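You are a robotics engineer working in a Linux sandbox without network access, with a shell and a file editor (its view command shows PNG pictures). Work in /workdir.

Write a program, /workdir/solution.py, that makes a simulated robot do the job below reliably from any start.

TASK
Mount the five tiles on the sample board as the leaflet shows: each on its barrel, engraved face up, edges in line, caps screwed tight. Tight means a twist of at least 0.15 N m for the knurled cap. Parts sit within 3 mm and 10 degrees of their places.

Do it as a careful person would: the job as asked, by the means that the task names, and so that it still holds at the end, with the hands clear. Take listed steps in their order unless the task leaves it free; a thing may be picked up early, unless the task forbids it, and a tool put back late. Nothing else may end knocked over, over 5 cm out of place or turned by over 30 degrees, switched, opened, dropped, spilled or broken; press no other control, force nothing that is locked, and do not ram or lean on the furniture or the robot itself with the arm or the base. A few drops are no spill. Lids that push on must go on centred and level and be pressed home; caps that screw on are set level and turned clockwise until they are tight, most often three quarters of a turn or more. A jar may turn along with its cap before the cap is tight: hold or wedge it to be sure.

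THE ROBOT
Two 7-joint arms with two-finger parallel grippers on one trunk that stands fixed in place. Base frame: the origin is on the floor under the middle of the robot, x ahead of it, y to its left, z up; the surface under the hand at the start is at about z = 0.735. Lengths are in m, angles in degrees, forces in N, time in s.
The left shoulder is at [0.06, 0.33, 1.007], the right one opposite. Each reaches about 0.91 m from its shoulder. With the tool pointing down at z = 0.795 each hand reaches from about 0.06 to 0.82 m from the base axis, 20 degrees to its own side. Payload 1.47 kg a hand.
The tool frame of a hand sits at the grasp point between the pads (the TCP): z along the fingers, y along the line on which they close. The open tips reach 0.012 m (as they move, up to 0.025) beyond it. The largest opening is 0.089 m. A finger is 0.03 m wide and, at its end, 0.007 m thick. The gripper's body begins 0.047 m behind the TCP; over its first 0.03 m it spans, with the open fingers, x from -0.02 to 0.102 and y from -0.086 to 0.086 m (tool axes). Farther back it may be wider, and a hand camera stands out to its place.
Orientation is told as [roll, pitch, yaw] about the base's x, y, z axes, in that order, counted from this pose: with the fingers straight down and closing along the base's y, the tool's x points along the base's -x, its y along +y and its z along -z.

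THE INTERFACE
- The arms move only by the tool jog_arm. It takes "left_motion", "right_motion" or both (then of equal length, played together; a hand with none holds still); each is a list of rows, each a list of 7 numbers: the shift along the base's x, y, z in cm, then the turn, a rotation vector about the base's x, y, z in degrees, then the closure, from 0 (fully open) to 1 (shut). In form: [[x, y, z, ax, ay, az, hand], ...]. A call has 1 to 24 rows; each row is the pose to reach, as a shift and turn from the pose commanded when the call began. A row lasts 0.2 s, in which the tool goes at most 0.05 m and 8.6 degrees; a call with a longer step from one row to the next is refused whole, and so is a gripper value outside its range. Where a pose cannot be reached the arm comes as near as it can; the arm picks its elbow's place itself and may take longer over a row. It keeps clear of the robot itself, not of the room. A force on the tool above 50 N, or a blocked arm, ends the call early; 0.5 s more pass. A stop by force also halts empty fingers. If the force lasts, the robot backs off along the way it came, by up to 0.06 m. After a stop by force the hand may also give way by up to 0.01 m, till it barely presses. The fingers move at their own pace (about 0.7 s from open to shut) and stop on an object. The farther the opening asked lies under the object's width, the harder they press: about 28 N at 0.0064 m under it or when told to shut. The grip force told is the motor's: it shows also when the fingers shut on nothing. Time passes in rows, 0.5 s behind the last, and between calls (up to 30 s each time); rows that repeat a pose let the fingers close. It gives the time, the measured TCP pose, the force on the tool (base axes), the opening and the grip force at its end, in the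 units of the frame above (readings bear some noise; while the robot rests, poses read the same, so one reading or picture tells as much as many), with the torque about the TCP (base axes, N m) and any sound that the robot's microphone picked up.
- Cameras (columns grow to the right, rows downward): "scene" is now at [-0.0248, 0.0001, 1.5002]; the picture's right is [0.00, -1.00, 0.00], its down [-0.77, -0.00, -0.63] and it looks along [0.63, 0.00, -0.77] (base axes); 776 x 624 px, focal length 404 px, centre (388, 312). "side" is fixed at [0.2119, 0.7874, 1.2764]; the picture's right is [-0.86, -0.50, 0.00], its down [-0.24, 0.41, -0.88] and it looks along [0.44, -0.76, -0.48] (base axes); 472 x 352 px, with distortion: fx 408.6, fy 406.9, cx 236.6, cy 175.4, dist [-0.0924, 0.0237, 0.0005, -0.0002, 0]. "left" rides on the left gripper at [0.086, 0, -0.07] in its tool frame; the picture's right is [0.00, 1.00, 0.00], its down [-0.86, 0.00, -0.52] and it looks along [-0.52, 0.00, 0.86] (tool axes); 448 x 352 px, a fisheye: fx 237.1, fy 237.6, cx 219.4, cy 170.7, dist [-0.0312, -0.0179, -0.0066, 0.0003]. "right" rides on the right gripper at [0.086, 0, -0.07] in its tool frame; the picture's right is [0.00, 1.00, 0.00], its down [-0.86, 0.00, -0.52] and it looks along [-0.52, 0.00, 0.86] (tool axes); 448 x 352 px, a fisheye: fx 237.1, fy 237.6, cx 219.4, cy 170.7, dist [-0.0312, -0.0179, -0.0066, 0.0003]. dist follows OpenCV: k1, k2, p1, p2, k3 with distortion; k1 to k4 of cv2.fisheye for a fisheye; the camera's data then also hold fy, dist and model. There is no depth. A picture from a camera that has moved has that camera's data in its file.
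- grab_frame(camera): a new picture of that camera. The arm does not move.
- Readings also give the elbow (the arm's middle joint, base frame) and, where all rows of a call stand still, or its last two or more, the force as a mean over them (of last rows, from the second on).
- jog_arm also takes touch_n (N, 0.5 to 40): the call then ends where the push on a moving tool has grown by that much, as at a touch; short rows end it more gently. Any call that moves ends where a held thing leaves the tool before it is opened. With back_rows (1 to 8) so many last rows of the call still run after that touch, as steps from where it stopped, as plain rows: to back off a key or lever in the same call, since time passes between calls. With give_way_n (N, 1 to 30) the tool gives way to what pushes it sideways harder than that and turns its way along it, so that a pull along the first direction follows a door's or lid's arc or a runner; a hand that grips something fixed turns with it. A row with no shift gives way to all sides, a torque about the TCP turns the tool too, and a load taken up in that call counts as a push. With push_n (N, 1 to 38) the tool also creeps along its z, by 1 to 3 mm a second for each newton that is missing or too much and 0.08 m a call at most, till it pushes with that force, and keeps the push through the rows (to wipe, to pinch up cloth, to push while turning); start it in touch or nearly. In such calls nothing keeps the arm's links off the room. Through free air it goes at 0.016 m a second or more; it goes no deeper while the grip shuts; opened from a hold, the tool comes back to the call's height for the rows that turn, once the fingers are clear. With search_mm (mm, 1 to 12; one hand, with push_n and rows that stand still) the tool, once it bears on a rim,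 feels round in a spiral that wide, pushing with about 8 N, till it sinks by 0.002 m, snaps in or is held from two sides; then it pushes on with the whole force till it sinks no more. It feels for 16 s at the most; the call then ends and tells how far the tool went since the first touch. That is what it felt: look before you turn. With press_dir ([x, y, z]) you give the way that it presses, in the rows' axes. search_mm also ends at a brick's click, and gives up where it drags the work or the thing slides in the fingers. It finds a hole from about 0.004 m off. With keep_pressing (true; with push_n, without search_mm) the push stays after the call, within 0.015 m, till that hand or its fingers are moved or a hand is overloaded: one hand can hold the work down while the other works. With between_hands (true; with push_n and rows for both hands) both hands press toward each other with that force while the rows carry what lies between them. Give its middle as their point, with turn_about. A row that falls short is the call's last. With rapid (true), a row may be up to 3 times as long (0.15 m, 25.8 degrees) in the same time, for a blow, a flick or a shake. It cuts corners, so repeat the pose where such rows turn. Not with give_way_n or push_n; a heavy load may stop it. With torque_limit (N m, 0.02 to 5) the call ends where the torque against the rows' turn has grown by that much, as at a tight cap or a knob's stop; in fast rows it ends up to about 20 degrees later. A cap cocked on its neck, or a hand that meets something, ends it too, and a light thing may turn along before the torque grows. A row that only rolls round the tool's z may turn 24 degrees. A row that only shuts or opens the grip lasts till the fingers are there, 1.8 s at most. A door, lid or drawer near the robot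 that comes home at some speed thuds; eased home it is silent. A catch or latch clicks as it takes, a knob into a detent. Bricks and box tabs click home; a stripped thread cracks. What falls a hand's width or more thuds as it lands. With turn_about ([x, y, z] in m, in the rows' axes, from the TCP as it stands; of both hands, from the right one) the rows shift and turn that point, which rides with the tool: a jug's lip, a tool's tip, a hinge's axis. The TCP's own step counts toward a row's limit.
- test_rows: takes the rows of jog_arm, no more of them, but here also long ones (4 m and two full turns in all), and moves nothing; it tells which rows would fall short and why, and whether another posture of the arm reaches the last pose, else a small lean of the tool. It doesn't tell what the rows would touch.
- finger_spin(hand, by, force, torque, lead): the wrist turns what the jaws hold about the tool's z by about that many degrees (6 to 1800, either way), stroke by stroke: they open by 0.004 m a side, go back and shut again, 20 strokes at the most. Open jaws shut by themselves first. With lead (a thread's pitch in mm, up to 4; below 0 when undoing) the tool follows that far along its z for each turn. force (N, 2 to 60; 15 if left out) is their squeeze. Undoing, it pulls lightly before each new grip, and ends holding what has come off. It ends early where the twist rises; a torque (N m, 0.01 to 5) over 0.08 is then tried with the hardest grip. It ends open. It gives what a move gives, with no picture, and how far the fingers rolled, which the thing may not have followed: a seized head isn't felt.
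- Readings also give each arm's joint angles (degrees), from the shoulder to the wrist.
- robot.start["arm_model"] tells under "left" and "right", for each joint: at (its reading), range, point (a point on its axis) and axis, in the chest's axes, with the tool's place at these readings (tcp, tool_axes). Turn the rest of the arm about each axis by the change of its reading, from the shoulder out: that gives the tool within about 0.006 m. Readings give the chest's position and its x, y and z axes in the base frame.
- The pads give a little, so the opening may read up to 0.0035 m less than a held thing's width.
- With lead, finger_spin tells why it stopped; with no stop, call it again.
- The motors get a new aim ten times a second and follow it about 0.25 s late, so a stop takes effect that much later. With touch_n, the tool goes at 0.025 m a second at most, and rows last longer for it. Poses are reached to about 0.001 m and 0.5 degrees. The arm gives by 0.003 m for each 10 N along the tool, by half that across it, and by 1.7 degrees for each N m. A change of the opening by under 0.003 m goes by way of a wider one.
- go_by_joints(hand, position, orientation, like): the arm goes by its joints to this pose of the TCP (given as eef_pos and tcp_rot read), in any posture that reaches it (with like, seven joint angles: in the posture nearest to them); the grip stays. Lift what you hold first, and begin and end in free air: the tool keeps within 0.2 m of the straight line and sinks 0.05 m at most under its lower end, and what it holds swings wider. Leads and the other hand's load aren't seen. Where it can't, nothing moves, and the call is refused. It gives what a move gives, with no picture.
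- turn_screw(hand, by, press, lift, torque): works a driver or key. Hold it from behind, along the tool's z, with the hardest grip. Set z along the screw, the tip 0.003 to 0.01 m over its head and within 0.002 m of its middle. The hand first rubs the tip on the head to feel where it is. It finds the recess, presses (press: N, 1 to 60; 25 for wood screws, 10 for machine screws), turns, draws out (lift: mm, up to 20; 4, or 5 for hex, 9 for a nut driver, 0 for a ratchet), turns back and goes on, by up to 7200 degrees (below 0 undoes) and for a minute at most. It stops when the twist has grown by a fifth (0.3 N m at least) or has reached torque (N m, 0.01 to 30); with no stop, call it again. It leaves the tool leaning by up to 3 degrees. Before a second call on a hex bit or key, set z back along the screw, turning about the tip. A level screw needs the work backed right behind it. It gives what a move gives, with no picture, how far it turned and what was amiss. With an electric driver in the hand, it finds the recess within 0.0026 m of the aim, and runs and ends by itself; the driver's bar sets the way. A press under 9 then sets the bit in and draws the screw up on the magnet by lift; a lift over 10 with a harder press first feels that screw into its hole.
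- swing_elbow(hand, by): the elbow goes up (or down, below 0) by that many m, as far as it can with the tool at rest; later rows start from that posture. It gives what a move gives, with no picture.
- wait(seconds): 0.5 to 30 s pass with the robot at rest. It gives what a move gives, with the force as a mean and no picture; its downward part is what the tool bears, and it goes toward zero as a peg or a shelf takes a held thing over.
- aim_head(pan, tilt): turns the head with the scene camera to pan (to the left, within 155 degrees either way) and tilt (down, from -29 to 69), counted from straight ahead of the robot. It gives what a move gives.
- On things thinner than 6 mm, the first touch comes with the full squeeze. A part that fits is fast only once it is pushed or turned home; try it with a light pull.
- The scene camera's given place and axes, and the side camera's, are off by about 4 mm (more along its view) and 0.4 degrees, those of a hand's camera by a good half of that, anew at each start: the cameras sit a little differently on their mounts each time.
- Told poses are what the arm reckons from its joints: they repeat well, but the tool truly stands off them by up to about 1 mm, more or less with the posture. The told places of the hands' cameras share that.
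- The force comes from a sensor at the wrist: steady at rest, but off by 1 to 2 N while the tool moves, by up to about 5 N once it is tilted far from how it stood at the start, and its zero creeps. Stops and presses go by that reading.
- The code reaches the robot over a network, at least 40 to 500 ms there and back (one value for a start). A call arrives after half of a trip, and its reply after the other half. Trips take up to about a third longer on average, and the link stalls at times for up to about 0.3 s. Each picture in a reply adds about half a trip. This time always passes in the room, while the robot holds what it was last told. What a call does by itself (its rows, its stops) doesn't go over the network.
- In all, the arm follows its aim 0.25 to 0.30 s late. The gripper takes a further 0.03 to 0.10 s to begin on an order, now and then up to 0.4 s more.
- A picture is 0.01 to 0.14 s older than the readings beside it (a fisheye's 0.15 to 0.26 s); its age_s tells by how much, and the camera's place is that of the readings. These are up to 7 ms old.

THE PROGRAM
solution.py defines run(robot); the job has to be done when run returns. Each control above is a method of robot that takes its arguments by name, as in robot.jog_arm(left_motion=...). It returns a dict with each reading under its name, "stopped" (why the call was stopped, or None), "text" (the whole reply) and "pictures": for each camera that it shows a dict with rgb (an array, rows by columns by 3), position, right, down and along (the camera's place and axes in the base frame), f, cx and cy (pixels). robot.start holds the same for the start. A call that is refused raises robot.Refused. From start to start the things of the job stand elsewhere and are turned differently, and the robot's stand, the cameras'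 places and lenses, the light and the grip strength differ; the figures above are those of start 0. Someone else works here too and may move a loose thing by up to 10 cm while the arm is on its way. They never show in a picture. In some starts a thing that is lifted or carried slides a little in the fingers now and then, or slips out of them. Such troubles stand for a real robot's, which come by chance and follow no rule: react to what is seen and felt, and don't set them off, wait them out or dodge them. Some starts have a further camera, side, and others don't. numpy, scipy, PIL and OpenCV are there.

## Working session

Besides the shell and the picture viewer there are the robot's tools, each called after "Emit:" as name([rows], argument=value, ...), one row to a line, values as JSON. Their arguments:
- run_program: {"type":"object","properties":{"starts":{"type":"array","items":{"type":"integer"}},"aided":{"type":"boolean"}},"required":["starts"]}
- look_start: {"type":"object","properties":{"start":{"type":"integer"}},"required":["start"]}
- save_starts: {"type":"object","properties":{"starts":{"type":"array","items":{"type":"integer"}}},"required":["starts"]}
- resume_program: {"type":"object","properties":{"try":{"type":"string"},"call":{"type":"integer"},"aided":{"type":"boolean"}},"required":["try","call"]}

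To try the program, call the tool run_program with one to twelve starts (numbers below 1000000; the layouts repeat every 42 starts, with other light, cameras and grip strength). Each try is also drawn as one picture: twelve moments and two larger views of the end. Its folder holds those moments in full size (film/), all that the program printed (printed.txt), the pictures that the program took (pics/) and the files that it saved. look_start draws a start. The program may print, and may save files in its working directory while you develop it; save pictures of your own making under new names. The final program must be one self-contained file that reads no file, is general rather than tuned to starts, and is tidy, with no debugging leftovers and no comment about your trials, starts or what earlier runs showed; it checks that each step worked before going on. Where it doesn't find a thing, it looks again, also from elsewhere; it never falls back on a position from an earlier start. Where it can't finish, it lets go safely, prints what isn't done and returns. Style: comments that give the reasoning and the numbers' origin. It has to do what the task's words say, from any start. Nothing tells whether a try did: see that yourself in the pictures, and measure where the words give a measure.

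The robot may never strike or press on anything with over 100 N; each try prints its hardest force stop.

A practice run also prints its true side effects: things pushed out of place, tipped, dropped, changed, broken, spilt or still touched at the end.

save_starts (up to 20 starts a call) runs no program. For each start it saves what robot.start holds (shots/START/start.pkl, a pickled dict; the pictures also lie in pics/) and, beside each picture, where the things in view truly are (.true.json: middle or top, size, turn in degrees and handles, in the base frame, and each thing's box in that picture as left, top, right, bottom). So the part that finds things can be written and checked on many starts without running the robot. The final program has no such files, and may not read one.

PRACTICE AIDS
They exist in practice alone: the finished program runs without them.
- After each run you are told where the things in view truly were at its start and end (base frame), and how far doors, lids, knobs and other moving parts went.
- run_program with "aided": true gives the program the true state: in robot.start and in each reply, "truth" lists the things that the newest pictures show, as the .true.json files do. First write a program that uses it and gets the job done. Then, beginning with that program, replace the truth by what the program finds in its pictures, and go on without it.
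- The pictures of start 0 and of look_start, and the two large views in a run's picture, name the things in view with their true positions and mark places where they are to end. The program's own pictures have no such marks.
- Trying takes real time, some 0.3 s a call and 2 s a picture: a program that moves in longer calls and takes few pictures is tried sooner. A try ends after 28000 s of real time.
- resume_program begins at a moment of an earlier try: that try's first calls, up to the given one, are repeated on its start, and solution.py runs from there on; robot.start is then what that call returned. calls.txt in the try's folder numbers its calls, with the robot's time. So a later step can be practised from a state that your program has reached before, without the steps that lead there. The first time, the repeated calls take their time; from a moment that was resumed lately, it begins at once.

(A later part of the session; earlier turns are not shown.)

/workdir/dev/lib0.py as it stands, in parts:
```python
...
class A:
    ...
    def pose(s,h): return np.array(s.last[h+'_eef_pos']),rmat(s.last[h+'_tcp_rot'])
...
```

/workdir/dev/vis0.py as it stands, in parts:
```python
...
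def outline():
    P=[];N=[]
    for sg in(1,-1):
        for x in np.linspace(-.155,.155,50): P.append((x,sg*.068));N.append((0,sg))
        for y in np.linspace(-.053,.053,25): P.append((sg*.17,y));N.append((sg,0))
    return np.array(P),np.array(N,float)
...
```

View /workdir/v/m.png

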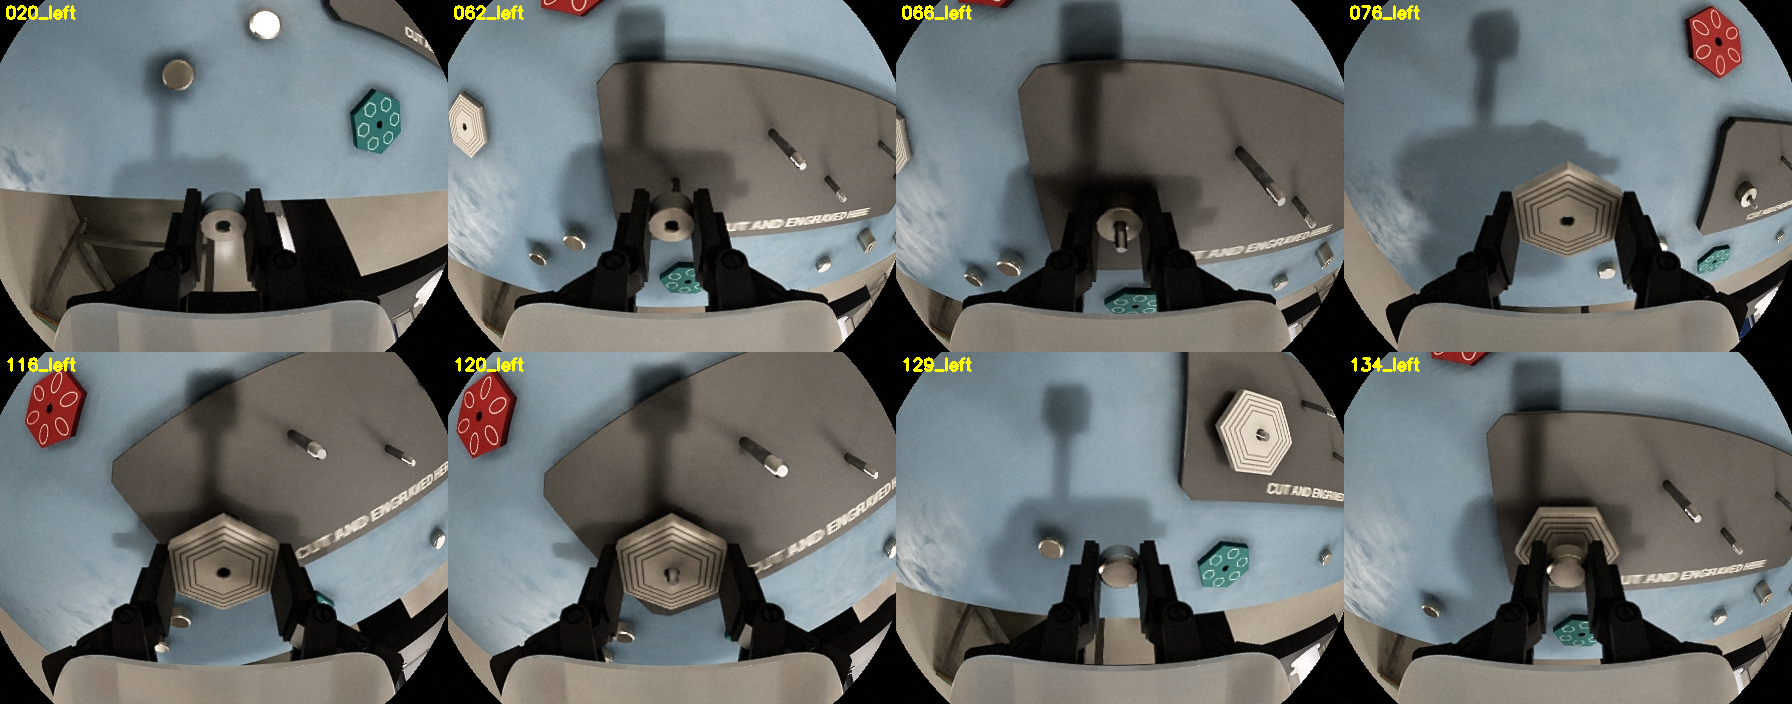

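```bash
mkdir -p /workdir/src && cd /workdir && cat > src/a_base.py <<'E'
import cv2
import numpy as np
from scipy import ndimage as ndi
from scipy.optimize import least_squares
from scipy.spatial.transform import Rotation

TABLE = 0.735
BOARD_TOP = TABLE + 0.014
BOARD_HALF = np.array([0.170, 0.068])


def wrap(angle, period=360.0):
    return (angle + period / 2) % period - period / 2


def direction(angle):
    a = np.radians(angle)
    return np.stack([np.cos(a), np.sin(a)], -1)


def turned(points, angle):
    c, s = direction(angle)
    return np.asarray(points, float) @ np.array([[c, s], [-s, c]])


def placed(points, pose):
    """Points of a thing's own frame in the base frame; pose is x, y, yaw."""
    return turned(points, pose[2]) + np.asarray(pose[:2])


def at_height(xy, z):
    xy = np.asarray(xy, float)
    return np.concatenate([xy, np.broadcast_to(z, xy.shape[:-1])[..., None]], -1)


def norm(v):
    return np.linalg.norm(v, axis=-1)


def polygon_outline(sides, step):
    """Points and outward normals along sides given as (normal angle, distance, half length)."""
    points, normals = [], []
    for angle, distance, half in sides:
        for t in np.linspace(-half, half, int(2 * half / step) + 1):
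            points.append(turned([distance, t], angle))
            normals.append(direction(angle))
    return np.array(points), np.array(normals)


def circle_outline(radius):
    normals = direction(np.arange(0, 360, 7.5))
    return radius * normals, normals


BOARD_OUTLINE = polygon_outline([(0, 0.170, 0.054), (180, 0.170, 0.054),
                                 (90, 0.068, 0.156), (270, 0.068, 0.156)], 0.004)
TILE_OUTLINE = polygon_outline([(a, 0.027, 0.013) for a in range(30, 360, 60)], 0.002)


class View:
    def __init__(self, picture, fix=np.zeros(6)):
        self.rgb = np.asarray(picture["rgb"], np.float32)
        u, _, vt = np.linalg.svd(np.column_stack([picture[k] for k in ("right", "down", "along")]))
        self.told_axes, self.told_place = u @ vt, np.array(picture["position"], float)
        self.focal = np.array([picture["f"], picture.get("fy", picture["f"])])
        self.centre = np.array([picture["cx"], picture["cy"]])
        self.fisheye = picture["dist"] if picture.get("model") == "fisheye" else None
        self.usable = np.zeros(self.rgb.shape[:2], np.float32)
        self.usable[3:-3, 3:-3] = 1
        if self.fisheye is not None:
            rows, columns = np.indices(self.usable.shape)
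            self.usable[(rows > 295) | (np.hypot(columns - self.centre[0], rows - self.centre[1]) > 220)] = 0
        self.correct(fix)

    def correct(self, fix):
        self.place = self.told_place + self.told_axes @ fix[:3]
        self.axes = self.told_axes @ Rotation.from_rotvec(fix[3:]).as_matrix()

    def project(self, points):
        q = (np.asarray(points) - self.place) @ self.axes
        if self.fisheye is None:
            return q[..., :2] / np.maximum(q[..., 2:], 1e-3) * self.focal + self.centre
        r = norm(q[..., :2]) + 1e-12
        t = np.minimum(np.arctan2(r, q[..., 2]), 1.4)
        bent = t * np.polyval([*self.fisheye[::-1], 1], t * t)
        return q[..., :2] * (bent / r)[..., None] * self.focal + self.centre

    def sample(self, points):
        uv = self.project(points).astype(np.float32)
        flat = uv.reshape(-1, uv.shape[-2], 2)
        rgb, usable = (cv2.remap(image, flat[..., 0], flat[..., 1], cv2.INTER_LINEAR)
                       for image in (self.rgb, self.usable))
        return rgb.reshape(*uv.shape[:-1], 3), usable.reshape(uv.shape[:-1]) > 0.99

    def hide(self, points):
        hull = cv2.convexHull(np.round(self.project(points)).astype(np.int32))
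        cv2.fillConvexPoly(self.usable, hull, 0)


def shades(rgb):
    """Brightness, warmth (red over blue) and greenness, as logarithms."""
    r, g, b = np.moveaxis(np.log(rgb + 8), -1, 0)
    return np.stack([(r + g + b) / 3, r - b, g - (r + b) / 2], -1)


class Plan:
    def __init__(self, view, centre, half, step, z, blur=1.0):
        self.step = step
        n = np.round(np.broadcast_to(half, 2) / step).astype(int)
        self.xy = np.stack(np.meshgrid(*[centre[i] + step * np.arange(-n[i], n[i] + 1) for i in (0, 1)]), -1)
        self.rgb, self.usable = view.sample(at_height(self.xy, z))
        self.shades = shades(self.rgb)
        smooth = cv2.GaussianBlur(self.shades * np.float32([0.7, 1, 1]), (0, 0), blur)
        gy, gx = np.gradient(smooth, axis=(0, 1))
        power = (gx * gx + gy * gy).sum(-1)
        inner = ndi.binary_erosion(self.usable, iterations=3)
        floor = 8 * np.median(power[inner]) + 1e-4 if inner.any() else 1
        self.edges = [(e.sum(-1) * inner / (power + floor)).astype(np.float32)
                      for e in (gx * gx - gy * gy, 2 * gx * gy)]

    def match(self, outline, yaws=(0,)):
        best = np.full(self.usable.shape, -1, np.float32)
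        best_yaw = np.zeros(self.usable.shape)
        n = int(norm(outline[0]).max() / self.step) + 2
        for yaw in yaws:
            points, normals = turned(outline[0], yaw), turned(outline[1], yaw)
            column, row = (np.round(points / self.step).astype(int) + n).T
            score = 0
            for edges, weight in zip(self.edges, (normals[:, 0] ** 2 - normals[:, 1] ** 2, 2 * normals.prod(1))):
                kernel = np.zeros((2 * n + 1, 2 * n + 1), np.float32)
                np.add.at(kernel, (row, column), weight / len(points))
                score = score + cv2.filter2D(edges, -1, kernel, borderType=cv2.BORDER_CONSTANT)
            best_yaw[score > best] = yaw
            best = np.maximum(best, score)
        return best, best_yaw

    def peaks(self, score, least, apart):
        top = (score >= least) & (score == ndi.maximum_filter(score, 2 * int(apart / self.step) + 1))
        return sorted(zip(*np.nonzero(top)), key=lambda i: -score[i])
E
cat > dev/data.py <<'E'
import pickle,glob,numpy as np
def runs():
    for f in sorted(glob.glob('/workdir/runs/01[12]_start*/log.pkl'),key=lambda f:int(f.split('start')[1].split('/')[0])):
        T,log=pickle.load(open(f,'rb')); yield int(f.split('start')[1].split('/')[0]),T,log
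def sheet(ims,cols,path='/workdir/v/m.png',rgb=True):
    import cv2
    h=max(i.shape[0] for i in ims); w=max(i.shape[1] for i in ims)
    ims=[np.pad(np.clip(i if i.ndim==3 else np.dstack([i]*3),0,255).astype(np.uint8),((0,h-i.shape[0]+2),(0,w-i.shape[1]+2),(0,0))) for i in ims]
    while len(ims)%cols: ims.append(np.zeros_like(ims[0]))
    m=np.vstack([np.hstack(ims[i:i+cols]) for i in range(0,len(ims),cols)])
    cv2.imwrite(path,m[...,::-1] if rgb else m)
E
cat > dev/t3.py <<'E'
exec(open('/workdir/src/a_base.py').read())
import sys,time; sys.path.insert(0,'/workdir/dev'); from data import *
res=[]
t0=time.time()
for s,T,log in runs():
    for e in log[4:]:
        k=e['kind']; v=View(e['pic']); c=e['pose'][0][:2]
        P=Plan(v,c,0.09,0.001,0.743 if 'tile' in k['name'] else 0.749)
        if 'tile' in k['name']: sc,_=P.match(TILE_OUTLINE,range(0,60,5))
        else: sc=np.max([P.match(circle_outline(r))[0] for r in (0.011,0.012,0.0133)],0)
        others=[t for t in T if ('tile' in t['name'])==('tile' in k['name']) and 'board' not in t['name']]
        true=0;false=0
        for i in P.peaks(sc,0.05,0.012):
            if norm(P.xy[i]-k['centre'][:2])<0.014: true=max(true,sc[i])
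            elif min(norm(P.xy[i]-t['centre'][:2]) for t in others)>0.025: false=max(false,sc[i])
        res.append((k['name'],s,round(float(true),2),round(float(false),2)))
print(time.time()-t0)
for n in sorted(set(r[0] for r in res)):
    r=sorted([x for x in res if x[0]==n],key=lambda x:x[2])
    print(n,len(r),[x[1:] for x in r[:5]],'med',np.median([x[2] for x in r]),'false',sorted([x[3] for x in r])[-4:])
E
python3 dev/t3.py
```

```text
4.236666440963745
beige tile 11 [(1, 0.97, 0.23), (3, 0.97, 0.24), (9, 0.97, 0.18), (50, 0.97, 0.19), (54, 0.97, 0.22)] med 0.97 false [0.23, 0.24, 0.26, 0.3]
black tile 11 [(63, 0.9, 0.27), (47, 0.94, 0.27), (59, 0.94, 0.2), (3, 0.95, 0.36), (48, 0.95, 0.27)] med 0.96 false [0.27, 0.31, 0.35, 0.36]
knurled cap 64 [(63, 0.72, 0.42), (63, 0.72, 0.46), (9, 0.79, 0.58), (3, 0.81, 0.53), (63, 0.82, 0.49)] med 0.91 false [0.66, 0.66, 0.71, 0.88]
red tile 6 [(54, 0.96, 0.31), (57, 0.98, 0.24), (59, 0.98, 0.27), (67, 0.98, 0.36), (70, 0.98, 0.41)] med 0.98 false [0.27, 0.31, 0.36, 0.41]
short barrel 24 [(1, 0.89, 0.6), (47, 0.89, 0.48), (63, 0.91, 0.4), (1, 0.93, 0.44), (54, 0.93, 0.61)] med 0.965 false [0.6, 0.61, 0.63, 0.84]
tall barrel 20 [(63, 0.88, 0.52), (1, 0.9, 0.41), (9, 0.91, 0.36), (9, 0.91, 0.5), (4, 0.92, 0.41)] med 0.945 false [0.53, 0.55, 0.61, 0.63]
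teal tile 11 [(61, 0.82, 0.22), (50, 0.84, 0.26), (1, 0.86, 0.29), (63, 0.87, 0.32), (57, 0.89, 0.3)] med 0.89 false [0.32, 0.33, 0.34, 0.35]
white tile 13 [(47, 0.89, 0.38), (3, 0.94, 0.46), (61, 0.94, 0.24), (67, 0.94, 0.29), (1, 0.95, 0.35)] med 0.95 false [0.35, 0.35, 0.38, 0.46]
```

```bash
cd /workdir && cat > dev/t4.py <<'E'
exec(open('/workdir/src/a_base.py').read())
import sys,time; sys.path.insert(0,'/workdir/dev'); from data import *
ims=[]
for s,T,log in runs():
    t0=time.time()
    v=View(log[0]['pic'])
    P=Plan(v,(0.68,0.1),(0.48,0.8),0.003,0.749,blur=1.3)
    sc,yw=P.match(BOARD_OUTLINE,range(0,180,3))
    pk=P.peaks(sc,0.1,0.06); b=T[0]
    out=[(round(float(sc[i]),2),int(1000*norm(P.xy[i]-b['centre'][:2])),int(wrap(yw[i]-b['yaw'],180))) for i in pk[:3]]
    P=Plan(v,(0.68,0.1),(0.48,0.8),0.002,0.741,blur=1.0)
    sc,yw=P.match(TILE_OUTLINE,range(0,60,10))
    tiles=[t for t in T if 'tile' in t['name']]
    tr=[round(float(sc[norm(P.xy-t['centre'][:2])<0.02].max()),2) for t in tiles]
    print(s,out,tr,round(time.time()-t0,1))
    if s in(1,4,9,63,61,67):
        ims.append(P.rgb.transpose(1,0,2)[::-1,::-1]); ims.append((P.shades[...,1].T[::-1,::-1]+0.6)*255)
sheet(ims[:8],2)
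E
python3 dev/t4.py
```

```text
1 [(0.81, 1, -1), (0.56, 244, -19), (0.53, 547, -13)] [0.82, 0.84, 0.87, 0.76, 0.89] 0.9
3 [(0.92, 11, -1), (0.6, 631, -4), (0.57, 180, -4)] [0.89, 0.85, 0.93, 0.79, 0.92] 0.9
4 [(0.84, 8, 0), (0.57, 322, -84), (0.57, 641, -87)] [0.75, 0.87, 0.88, 0.64, 0.86] 0.9
9 [(0.84, 4, -1), (0.58, 529, -85), (0.52, 471, -82)] [0.71, 0.8, 0.83, 0.66, 0.89] 0.9
47 [(0.96, 7, 1), (0.69, 143, -5), (0.64, 591, -5)] [0.88, 0.81, 0.9, 0.73, 0.94] 0.9
48 [(0.88, 3, -1), (0.57, 665, 2), (0.56, 356, 14)] [0.77, 0.87, 0.89, 0.64, 0.9] 0.9
50 [(0.86, 18, 1), (0.59, 613, -2), (0.56, 277, -14)] [0.67, 0.73, 0.86, 0.62, 0.83] 0.9
54 [(0.95, 7, 1), (0.61, 567, 73), (0.61, 618, 73)] [0.92, 0.86, 0.91, 0.78, 0.94] 0.9
57 [(0.89, 10, -1), (0.63, 227, -16), (0.62, 570, -1)] [0.91, 0.85, 0.89, 0.68, 0.87] 0.9
59 [(0.88, 11, 0), (0.63, 370, -12), (0.6, 764, 0)] [0.89, 0.84, 0.92, 0.78, 0.87] 0.9
61 [(0.91, 5, 1), (0.62, 681, -5), (0.6, 349, 1)] [0.9, 0.87, 0.9, 0.7, 0.92] 0.9
63 [(0.95, 0, -1), (0.65, 393, -4), (0.58, 478, -4)] [0.92, 0.83, 0.91, 0.79, 0.91] 0.9
67 [(0.92, 13, -1), (0.58, 624, 74), (0.56, 316, 68)] [0.77, 0.81, 0.89, 0.65, 0.82] 0.9
69 [(0.88, 1, 0), (0.61, 297, 30), (0.56, 669, 36)] [0.86, 0.89, 0.87, 0.82, 0.94] 0.9
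70 [(0.9, 5, 0), (0.56, 672, -84), (0.53, 608, -84)] [0.77, 0.86, 0.84, 0.66, 0.9] 0.9
73 [(0.94, 10, 0), (0.63, 305, 63), (0.59, 620, 69)] [0.91, 0.85, 0.88, 0.69, 0.91] 0.9
```

View /workdir/v/m.png

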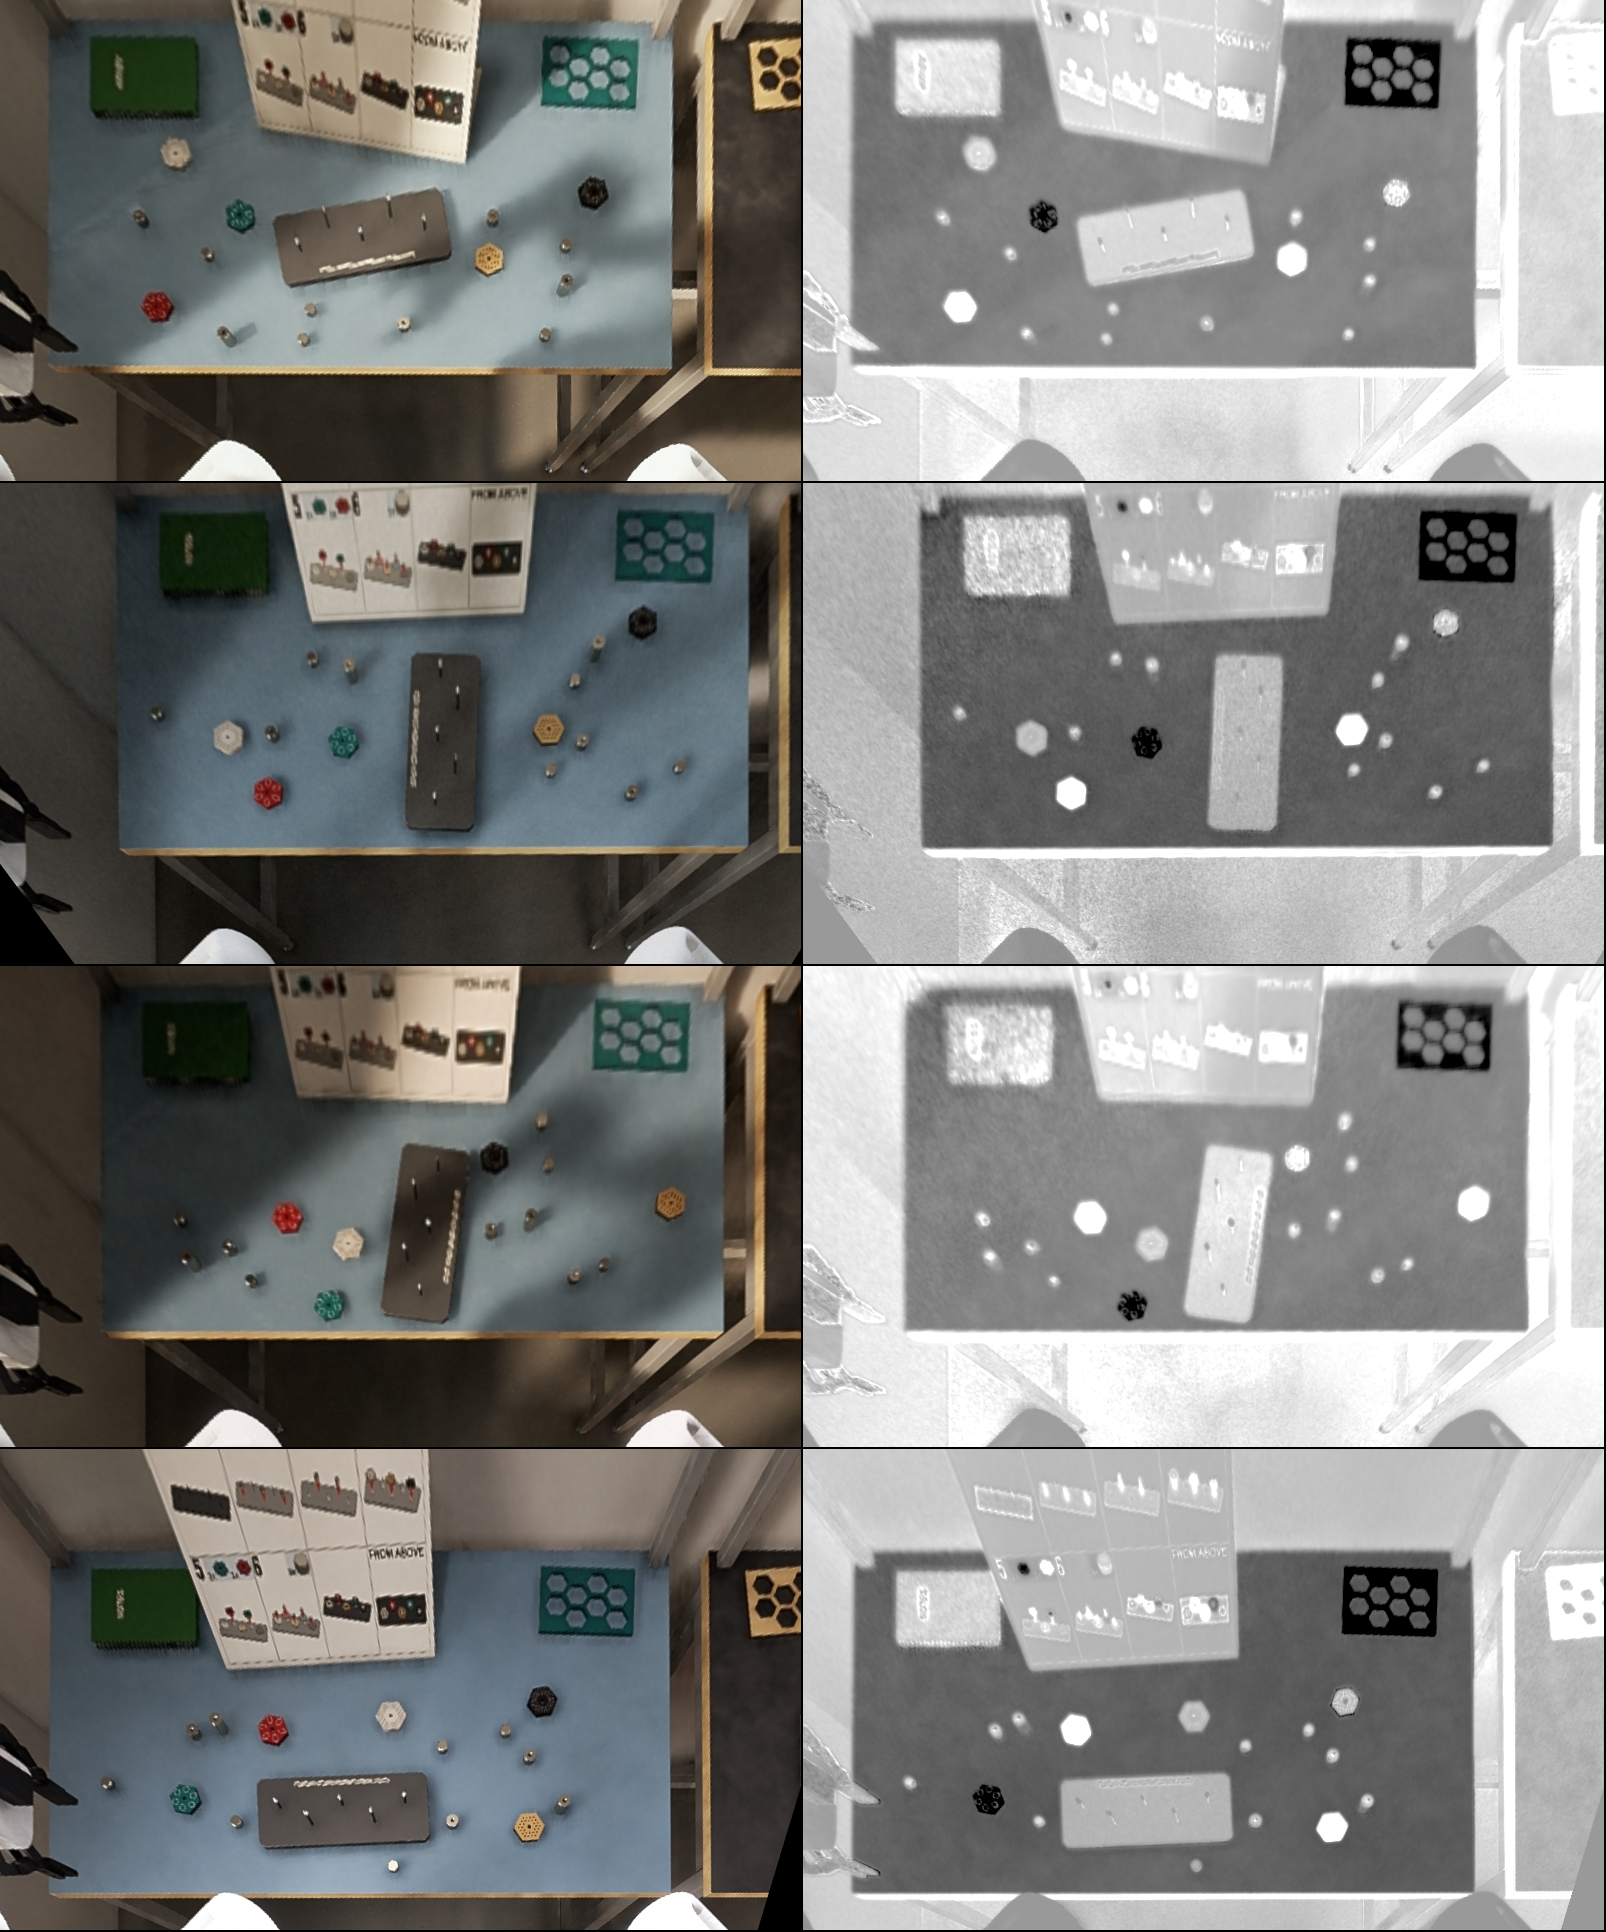

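```bash
cd /workdir && cat > dev/t5.py <<'E'
exec(open('/workdir/src/a_base.py').read())
import sys,time; sys.path.insert(0,'/workdir/dev'); from data import *
def ring(view,xy,radii,z):
    d=direction(np.arange(0,360,10.))
    rgb,ok=view.sample(at_height(xy+np.array(radii)[:,None,None]*d,z))
    return shades(np.median(rgb,0)),ok.all(0)
F={}
for s,T,log in runs():
    for n,e in enumerate(log):
        if 0<n<4: continue
        v=View(e['pic'])
        if n==0: P=Plan(v,(0.68,0.1),(0.48,0.8),0.002,0.741)
        else: P=Plan(v,e['pose'][0][:2],0.14,0.001,0.743)
        sc,yw=P.match(TILE_OUTLINE,range(0,60,10 if n==0 else 5))
        for i in P.peaks(sc,0.55,0.02):
            t=min(T,key=lambda t:norm(P.xy[i]-t['centre'][:2])); name=t['name'] if norm(P.xy[i]-t['centre'][:2])<0.022 else 'none'
            a,_=ring(v,P.xy[i],np.arange(0.008,0.026,0.002),0.743); b,ok=ring(v,P.xy[i],[0.039,0.041,0.043],0.735)
            F.setdefault((name,n==0),[]).append([sc[i],*np.median((a-b)[ok],0)])
        if n==0: continue
        P=Plan(v,e['pose'][0][:2],0.14,0.001,0.749)
        sc=np.max([P.match(circle_outline(r))[0] for r in (0.011,0.012,0.0133)],0)
        for i in P.peaks(sc,0.6,0.012):
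            t=min(T,key=lambda t:norm(P.xy[i]-t['centre'][:2])); name=t['name'] if norm(P.xy[i]-t['centre'][:2])<0.022 else 'none'
            if 'tile' in name or 'board' in name: name='none'
            a,_=ring(v,P.xy[i],[0.006,0.007,0.008,0.009],0.749); b,ok=ring(v,P.xy[i],[0.016,0.018,0.020],0.749)
            h,_=ring(v,P.xy[i],[0.0005,0.001,0.0015],0.749)
            near=norm(P.xy[i]-e['pose'][0][:2])<0.04
            F.setdefault(('R '+name,bool(near)),[]).append([sc[i],*np.median((a-b)[ok],0),np.median(h[:,0])-np.percentile(a[:,0],25)])
np.set_printoptions(precision=2,suppress=True,linewidth=200)
for k in sorted(F): a=np.array(F[k]); print(k,len(a),'\n   ',a.min(0),np.median(a,0),a.max(0))
E
python3 dev/t5.py
```

```text
('R knurled cap', False) 71 
    [ 0.61 -0.74  0.08 -0.04 -0.01] [ 0.87  0.37  0.35 -0.01  0.04] [0.97 1.04 0.49 0.   0.14]
('R knurled cap', True) 65 
    [ 0.68 -1.04 -0.06 -0.02 -0.12] [ 0.91  0.31  0.43 -0.01  0.04] [0.97 0.84 0.55 0.01 0.22]
('R none', False) 52 
    [ 0.6  -0.82 -0.45 -0.52 -2.23] [ 0.71 -0.36 -0.01 -0.01 -0.02] [0.95 0.66 1.17 0.22 0.67]
('R none', True) 18 
    [ 0.6  -0.72 -0.08 -0.29 -2.34] [ 0.8  -0.41 -0.01 -0.02 -0.78] [0.91 0.24 0.84 0.   0.11]
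('R short barrel', False) 60 
    [ 0.61 -0.7   0.06 -0.04 -2.75] [ 0.95  0.3   0.39 -0.   -1.84] [0.98 1.01 0.53 0.02 0.13]
('R short barrel', True) 24 
    [ 0.88 -0.01  0.2  -0.03 -2.79] [ 0.96  0.42  0.38 -0.01 -2.29] [ 0.98  0.71  0.52  0.01 -1.49]
('R tall barrel', False) 33 
    [ 0.61 -0.91 -0.06 -0.03 -3.12] [ 0.9   0.26  0.27 -0.   -1.57] [0.99 1.18 0.51 0.04 0.23]
('R tall barrel', True) 22 
    [ 0.63 -0.76 -0.02 -0.04 -3.09] [ 0.94  0.19  0.41 -0.01 -2.24] [ 0.98  0.91  0.55  0.03 -0.04]
('beige tile', False) 20 
    [ 0.63 -0.2   0.51  0.04] [0.97 0.1  0.83 0.07] [0.98 0.21 0.95 0.08]
('beige tile', True) 16 
    [ 0.83 -0.    0.74  0.05] [0.89 0.1  0.88 0.07] [0.93 0.2  0.96 0.1 ]
('black tile', False) 28 
    [ 0.58 -1.29  0.24 -0.05] [ 0.95 -0.88  0.38 -0.03] [ 0.98 -0.62  0.54 -0.02]
('black tile', True) 16 
    [ 0.82 -1.18  0.29 -0.05] [ 0.9  -0.98  0.39 -0.03] [ 0.94 -0.85  0.48 -0.02]
('none', True) 155 
    [ 0.55 -1.44 -0.07 -0.23] [ 0.61 -0.03  0.02 -0.01] [0.82 0.55 0.43 0.05]
('red tile', False) 16 
    [ 0.57 -0.94  0.57 -0.8 ] [ 0.95 -0.66  1.33 -0.54] [ 0.98 -0.42  1.9  -0.17]
('red tile', True) 16 
    [ 0.8  -0.79  1.16 -0.61] [ 0.85 -0.6   1.3  -0.5 ] [ 0.89 -0.51  1.5  -0.45]
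('teal tile', False) 23 
    [ 0.56 -0.91 -0.73  0.13] [ 0.87 -0.59 -0.49  0.35] [ 0.94 -0.18 -0.06  0.48]
('teal tile', True) 16 
    [ 0.62 -0.69 -0.64  0.22] [ 0.69 -0.4  -0.35  0.3 ] [ 0.82 -0.25 -0.26  0.43]
('white tile', False) 28 
    [ 0.55  0.02  0.28 -0.03] [ 0.94  0.33  0.38 -0.01] [ 0.98  0.47  0.49 -0.  ]
('white tile', True) 15 
    [ 0.71  0.3   0.27 -0.02] [ 0.88  0.38  0.37 -0.02] [ 0.92  0.45  0.43 -0.01]
```

```bash
cd /workdir && cat > src/b_fit.py <<'E'


def find_edges(view, points, normals, reach):
    """The strongest colour step within `reach` of each outline point, across the outline."""
    pixels = view.project(points)
    along = view.project(points + at_height(turned(normals, 90) * 1e-3, 0)) - pixels
    along /= norm(along)[:, None] + 1e-9
    across = turned(along, 90)
    per_mm = np.sum((view.project(points + at_height(normals * 1e-3, 0)) - pixels) * across, 1)
    across *= np.sign(per_mm)[:, None]
    width = np.clip(abs(per_mm) * reach * 1e3, 1.5, 14)
    s = np.arange(-width.max() - 3, width.max() + 3, 0.25)
    lines = pixels[:, None] + s[:, None] * across[:, None]
    samples = [view.pixels(lines + k * along[:, None]) for k in (-1, 0, 1)]
    slope = norm(ndi.gaussian_filter1d(sum(rgb for rgb, _ in samples) / 3, 2.5, axis=1, order=1))
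    top = (slope == ndi.maximum_filter1d(slope, 3, axis=1)) & (abs(s) <= width[:, None])
    best = np.argmax(slope * top * (1 - 0.5 * (s / width[:, None]) ** 2), 1).clip(8, len(s) - 9)
    each = np.arange(len(points))
    before, peak, after = (slope[each, best + k] for k in (-1, 0, 1))
    offset = s[best] + 0.125 * (before - after) / np.minimum(before - 2 * peak + after, -1e-6)
    usable = samples[1][1]
    seen = usable[each, np.argmin(abs(s))] & usable[each, best - 8] & usable[each, best + 8]
    return pixels + offset[:, None] * across, across, seen, seen & top[each, best] & (peak > 0.5)


class Fit:
    """An outline laid onto the edges in one or more views."""

    def __init__(self, views, outline, pose, z, reaches, spread, far_side=False):
        self.outline, self.z = outline, z
        spread = np.r_[spread, np.zeros(11 - len(spread))]
        free = spread > 0
        first = np.r_[pose, np.zeros(8)]
        state = first.copy()
        step = np.zeros(free.sum())

        def misfits(step):
            state[free] = first[free] + step * spread[free]
            found = []
            for view, (pixels, across, _, good) in zip(views, edges):
                if free[5]:
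                    view.correct(state[5:])
                found.append(np.sum((view.project(self.points(state)[good]) - pixels[good]) * across[good], 1))
            return np.concatenate(found + [0.5 * step])

        for reach in reaches:
            points, normals = self.points(state), turned(outline[1], state[2])
            edges = [find_edges(view, points, normals, reach) for view in views]
            if far_side:
                for view, (_, _, seen, good) in zip(views, edges):
                    away = np.sum((points - view.place)[:, :2] * normals, 1) > 0
                    seen &= away
                    good &= away
            result = least_squares(misfits, step, loss="cauchy" if reach < 0.003 else "soft_l1", f_scale=0.5)
            step = result.x
            off = misfits(step)[:-len(step)]
        self.pose, self.grown, self.raised, self.fix = state[:3], state[3], state[4], state[5:]
        self.seen = sum(e[2].sum() for e in edges)
        self.agree = np.sum(abs(off) < 0.8) / max(self.seen, 1)
        self.doubt = np.sqrt(np.diag(np.linalg.pinv(result.jac.T @ result.jac))[:2]) * spread[:2]

    def points(self, state):
        return at_height(placed(self.outline[0] + state[3] * self.outline[1], state), self.z + state[4])
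E
python3 - <<'E'
s=open('/workdir/src/a_base.py').read()
s=s.replace('''    def sample(self, points):
        uv = self.project(points).astype(np.float32)
        flat = uv.reshape(-1, uv.shape[-2], 2)
''','''    def sample(self, points):
        return self.pixels(self.project(points))

    def pixels(self, uv):
        flat = uv.astype(np.float32).reshape(-1, uv.shape[-2], 2)
''')
open('/workdir/src/a_base.py','w').write(s)
E
cat > dev/t6.py <<'E'
exec(open('/workdir/src/a_base.py').read()+open('/workdir/src/b_fit.py').read())
import sys,time; sys.path.insert(0,'/workdir/dev'); from data import *
np.set_printoptions(precision=2,suppress=True,linewidth=200)
ST=np.array([(-0.1247,-0.009),(-0.06235,0.027),(0,-0.009),(0.06235,0.027),(0.1247,-0.009)]);SZ=[.778,.792,.778,.792,.778]
ims=[];fx={}
for s,T,log in runs():
    b=T[0]; t0=time.time()
    vs=[View(e['pic']) for e in log[1:4]]
    f=Fit(vs,BOARD_OUTLINE,[*b['centre'][:2],b['yaw']],BOARD_TOP,(0.009,0.004,0.002),[.02,.02,5,.0005,0]+[.003]*3+[.005]*3,True)
    fx[s]=(log[1]['hand'],f.fix.copy())
    print(s,log[1]['hand'],(f.pose[:2]-b['centre'][:2])*1e3,round(f.pose[2]-b['yaw'],1),'fix',f.fix[:3]*1e3,np.degrees(f.fix[3:]),'grow',round(f.grown*1e3,2),f.seen,round(f.agree,2),round(time.time()-t0,2),end=' ')
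    for v in vs:
        g=Fit([v],BOARD_OUTLINE,f.pose,BOARD_TOP,(0.004,0.002),[.005,.005,2,.0003,.001],True)
        print((g.pose[:2]-f.pose[:2])*1e3,end='')
    print()
    for j,v in enumerate(vs[:1]+vs[1:2]):
        for q,z in zip(ST,SZ):
            P=Plan(v,placed(q,f.pose),0.012,0.0002,z); im=P.rgb.copy(); cv2.circle(im,(60,60),15,(255,0,0),1); ims.append(im)
pickle.dump(fx,open('/workdir/dev/fix.pkl','wb'))
sheet(ims[:120],15)
E
python3 dev/t6.py
```

```text
1 left [0.12 0.5 ] 0.1 fix [ 1.69  2.12 -0.23] [-0.05 -0.03 -0.02] grow 0.07 471 0.82 0.13 [-0.13 -0.15][-0.07  0.1 ][-0.3 -1.1]
3 left [-0.34 -0.85] 0.2 fix [ 0.04  3.71 -1.86] [-0.21 -0.03 -0.02] grow 0.41 477 0.98 0.08 [-0.  -0.4][ 0.02 -0.02][0.08 0.76]
4 left [-0.09  0.53] 0.2 fix [-1.02  2.01 -2.93] [-0.3   0.12  0.14] grow -1.02 493 0.93 0.09 [0.1  0.03][-1.32  0.14][-0.17  0.02]
9 left [ 4.34 -1.21] -0.1 fix [ 2.22 -4.07  7.78] [-0.06  0.07  0.02] grow -3.04 490 0.98 0.11 [-0.02  0.05][-0.01 -0.  ][0.16 0.02]
47 left [ 4.   -0.48] 0.0 fix [ 0.82 -3.63  8.64] [-0.14 -0.19 -0.08] grow -6.73 468 0.84 0.09 [-1.23 -1.94][-1.03  0.13][-0.77 -2.22]
48 left [-0.68 -0.05] -0.1 fix [-1.29  0.32 -2.27] [-0.41  0.08  0.06] grow 0.75 469 0.96 0.08 [-0.02 -0.92][-0.   -0.04][0.26 1.37]
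50 left [-0.02 -0.23] -0.1 fix [ 1.12 -0.74  1.32] [-0.11 -0.11 -0.08] grow 0.5 471 0.96 0.08 [-0.12 -1.48][0.02 0.02][0.09 0.44]
54 left [-0.19 -0.32] -0.3 fix [1.43 3.36 2.03] [-0.13 -0.16 -0.1 ] grow 0.42 461 0.92 0.08 [-0.53 -0.34][-0.16 -0.02][0.79 0.35]
57 left [0.66 0.  ] -0.4 fix [-0.16  0.81 -3.15] [-0.41 -0.21 -0.07] grow 0.24 474 0.85 0.09 [-0.05 -0.67][-0.3  -0.15][0.2  0.69]
59 left [-0.34 -1.17] 0.2 fix [0.69 3.47 0.59] [-0.19 -0.2  -0.06] grow -0.75 465 0.92 0.08 [0.04 0.85][ 0.03 -0.18][-0.03 -1.11]
61 left [-4.21 -0.48] 0.2 fix [-0.66 -3.18 11.69] [-0.14  0.07  0.03] grow -7.04 468 0.86 0.08 [ 0.87 -0.94][-0.13  1.59][ 1.63 -1.63]
63 right [ 1.36 -0.57] -0.3 fix [-0.55  1.41 -8.17] [-0.13  0.32  0.06] grow 0.4 481 0.94 0.08 [ 0.07 -0.36][-0.02 -0.06][-0.04  0.23]
67 left [0.27 0.13] 0.0 fix [0.24 0.43 0.75] [0.04 0.12 0.07] grow 0.25 485 0.95 0.08 [-0.06 -0.06][0.33 0.02][-0.21  0.03]
69 left [-0.75 -0.6 ] -0.8 fix [ 2.31 -0.33 -2.89] [ 0.05 -0.06 -0.05] grow -0.75 479 0.92 0.08 [0.46 0.5 ][-0.04 -0.02][-0.49 -0.86]
70 left [1.75 0.39] 0.2 fix [ 0.88  0.2  -2.57] [-0.32  0.31  0.08] grow 0.5 496 0.94 0.07 [-0.   -0.06][ 0.7  -0.21][-0.16 -0.03]
73 left [-1.58  3.71] 0.2 fix [ 0.1  -5.05  9.71] [-0.17  0.2   0.09] grow -7.08 475 0.85 0.09 [ 0.99 -1.27][-1.29 -0.8 ][-0.85 -1.63]
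```

View /workdir/v/m.png

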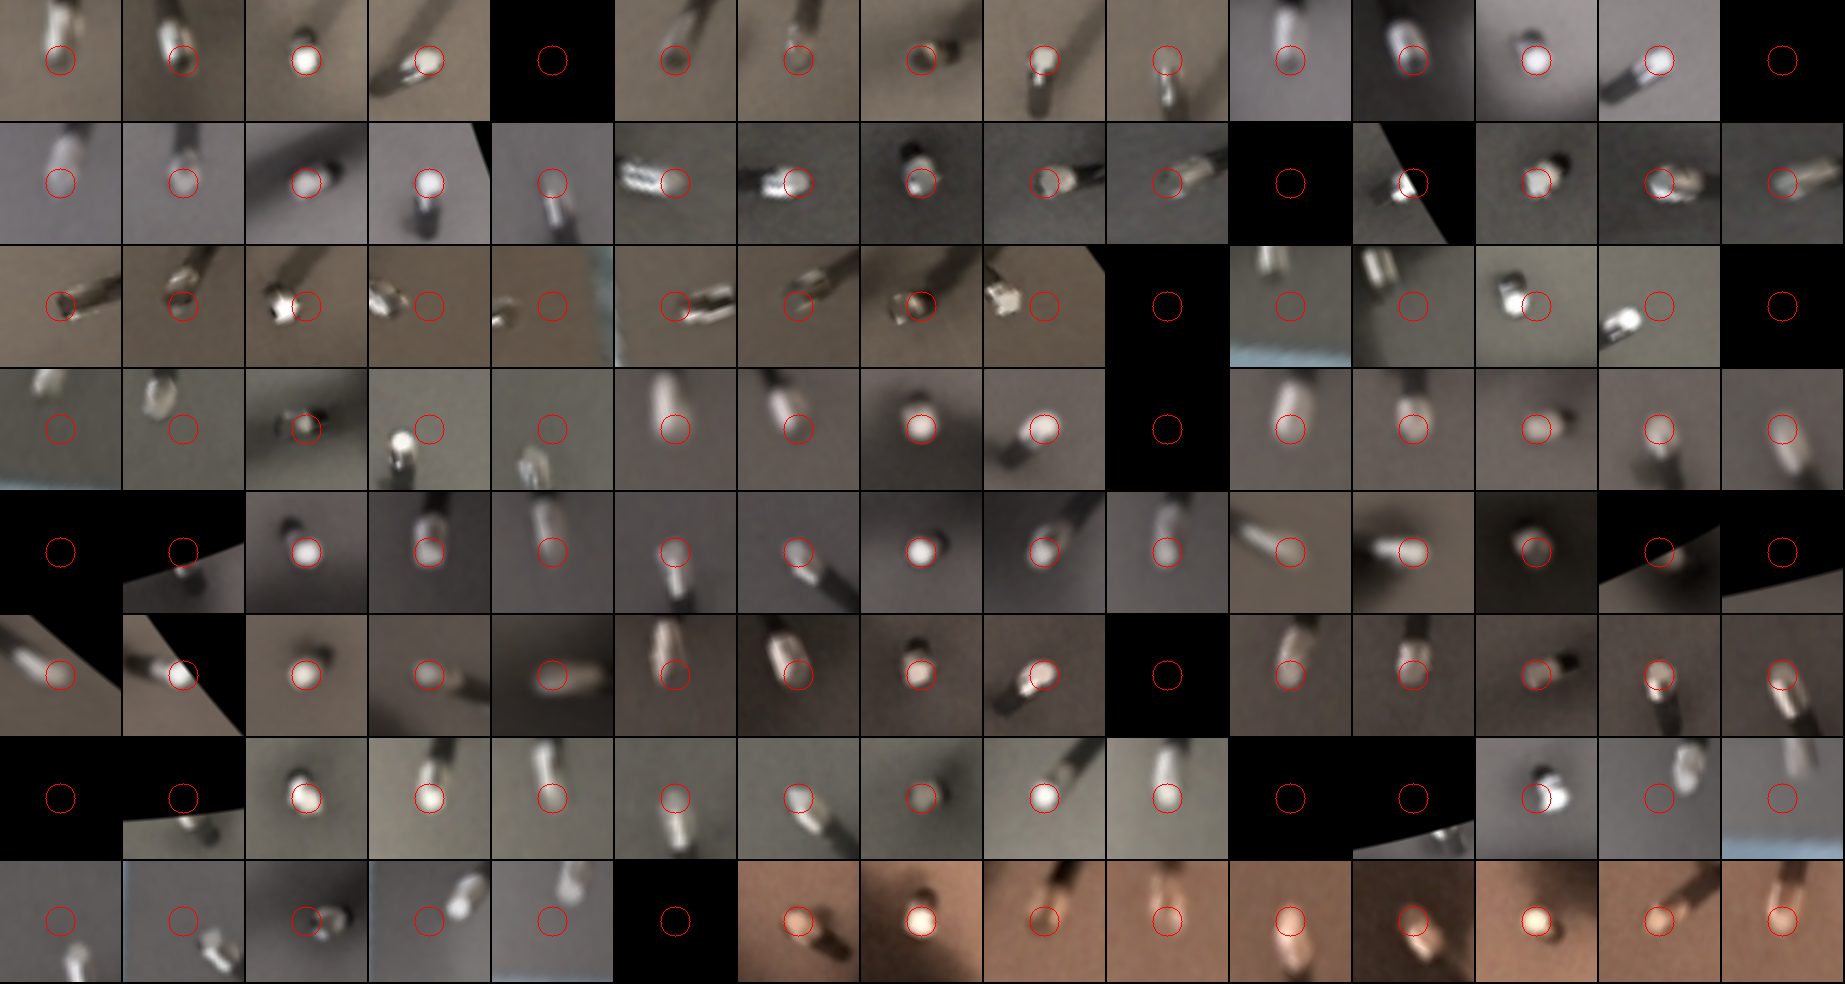

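```bash
cd /workdir && cat > dev/t7.py <<'E'
exec(open('/workdir/src/a_base.py').read()+open('/workdir/src/b_fit.py').read())
import sys,time; sys.path.insert(0,'/workdir/dev'); from data import *
ims=[]
for s,T,log in runs():
    if s not in (1,4,9,47,48,59,61,63): continue
    b=T[0]; v=View(log[2]['pic']); pose=[*b['centre'][:2],b['yaw']]
    for q in ((0.03,0.068),(-0.03,-0.068),(0.17,0),(-0.17,0)):
        uv=np.round(v.project(at_height(placed(q,pose),BOARD_TOP))).astype(int)
        im=np.pad(v.rgb,((20,20),(20,20),(0,0)))[max(uv[1]+8,0):uv[1]+33,max(uv[0]+8,0):uv[0]+33]
        if im.size==0: im=np.zeros((25,25,3),np.float32)
        ims.append(cv2.resize(im,None,fx=9,fy=9,interpolation=cv2.INTER_NEAREST))
sheet(ims,8)
E
python3 dev/t7.py
```

```text
(no output)
```

View /workdir/v/m.png

```text
read_image /workdir/v/m.png failed: ret.returncode=1, ret.stderr=b'convert: the picture is 1816x13328 pixels; each side may be at most 4096\n'
```

```bash
cd /workdir && sed -i 's/if im.size==0: im=/if im.shape[:2]!=(25,25): im=/' dev/t7.py && python3 dev/t7.py
```

```text
(no output)
```

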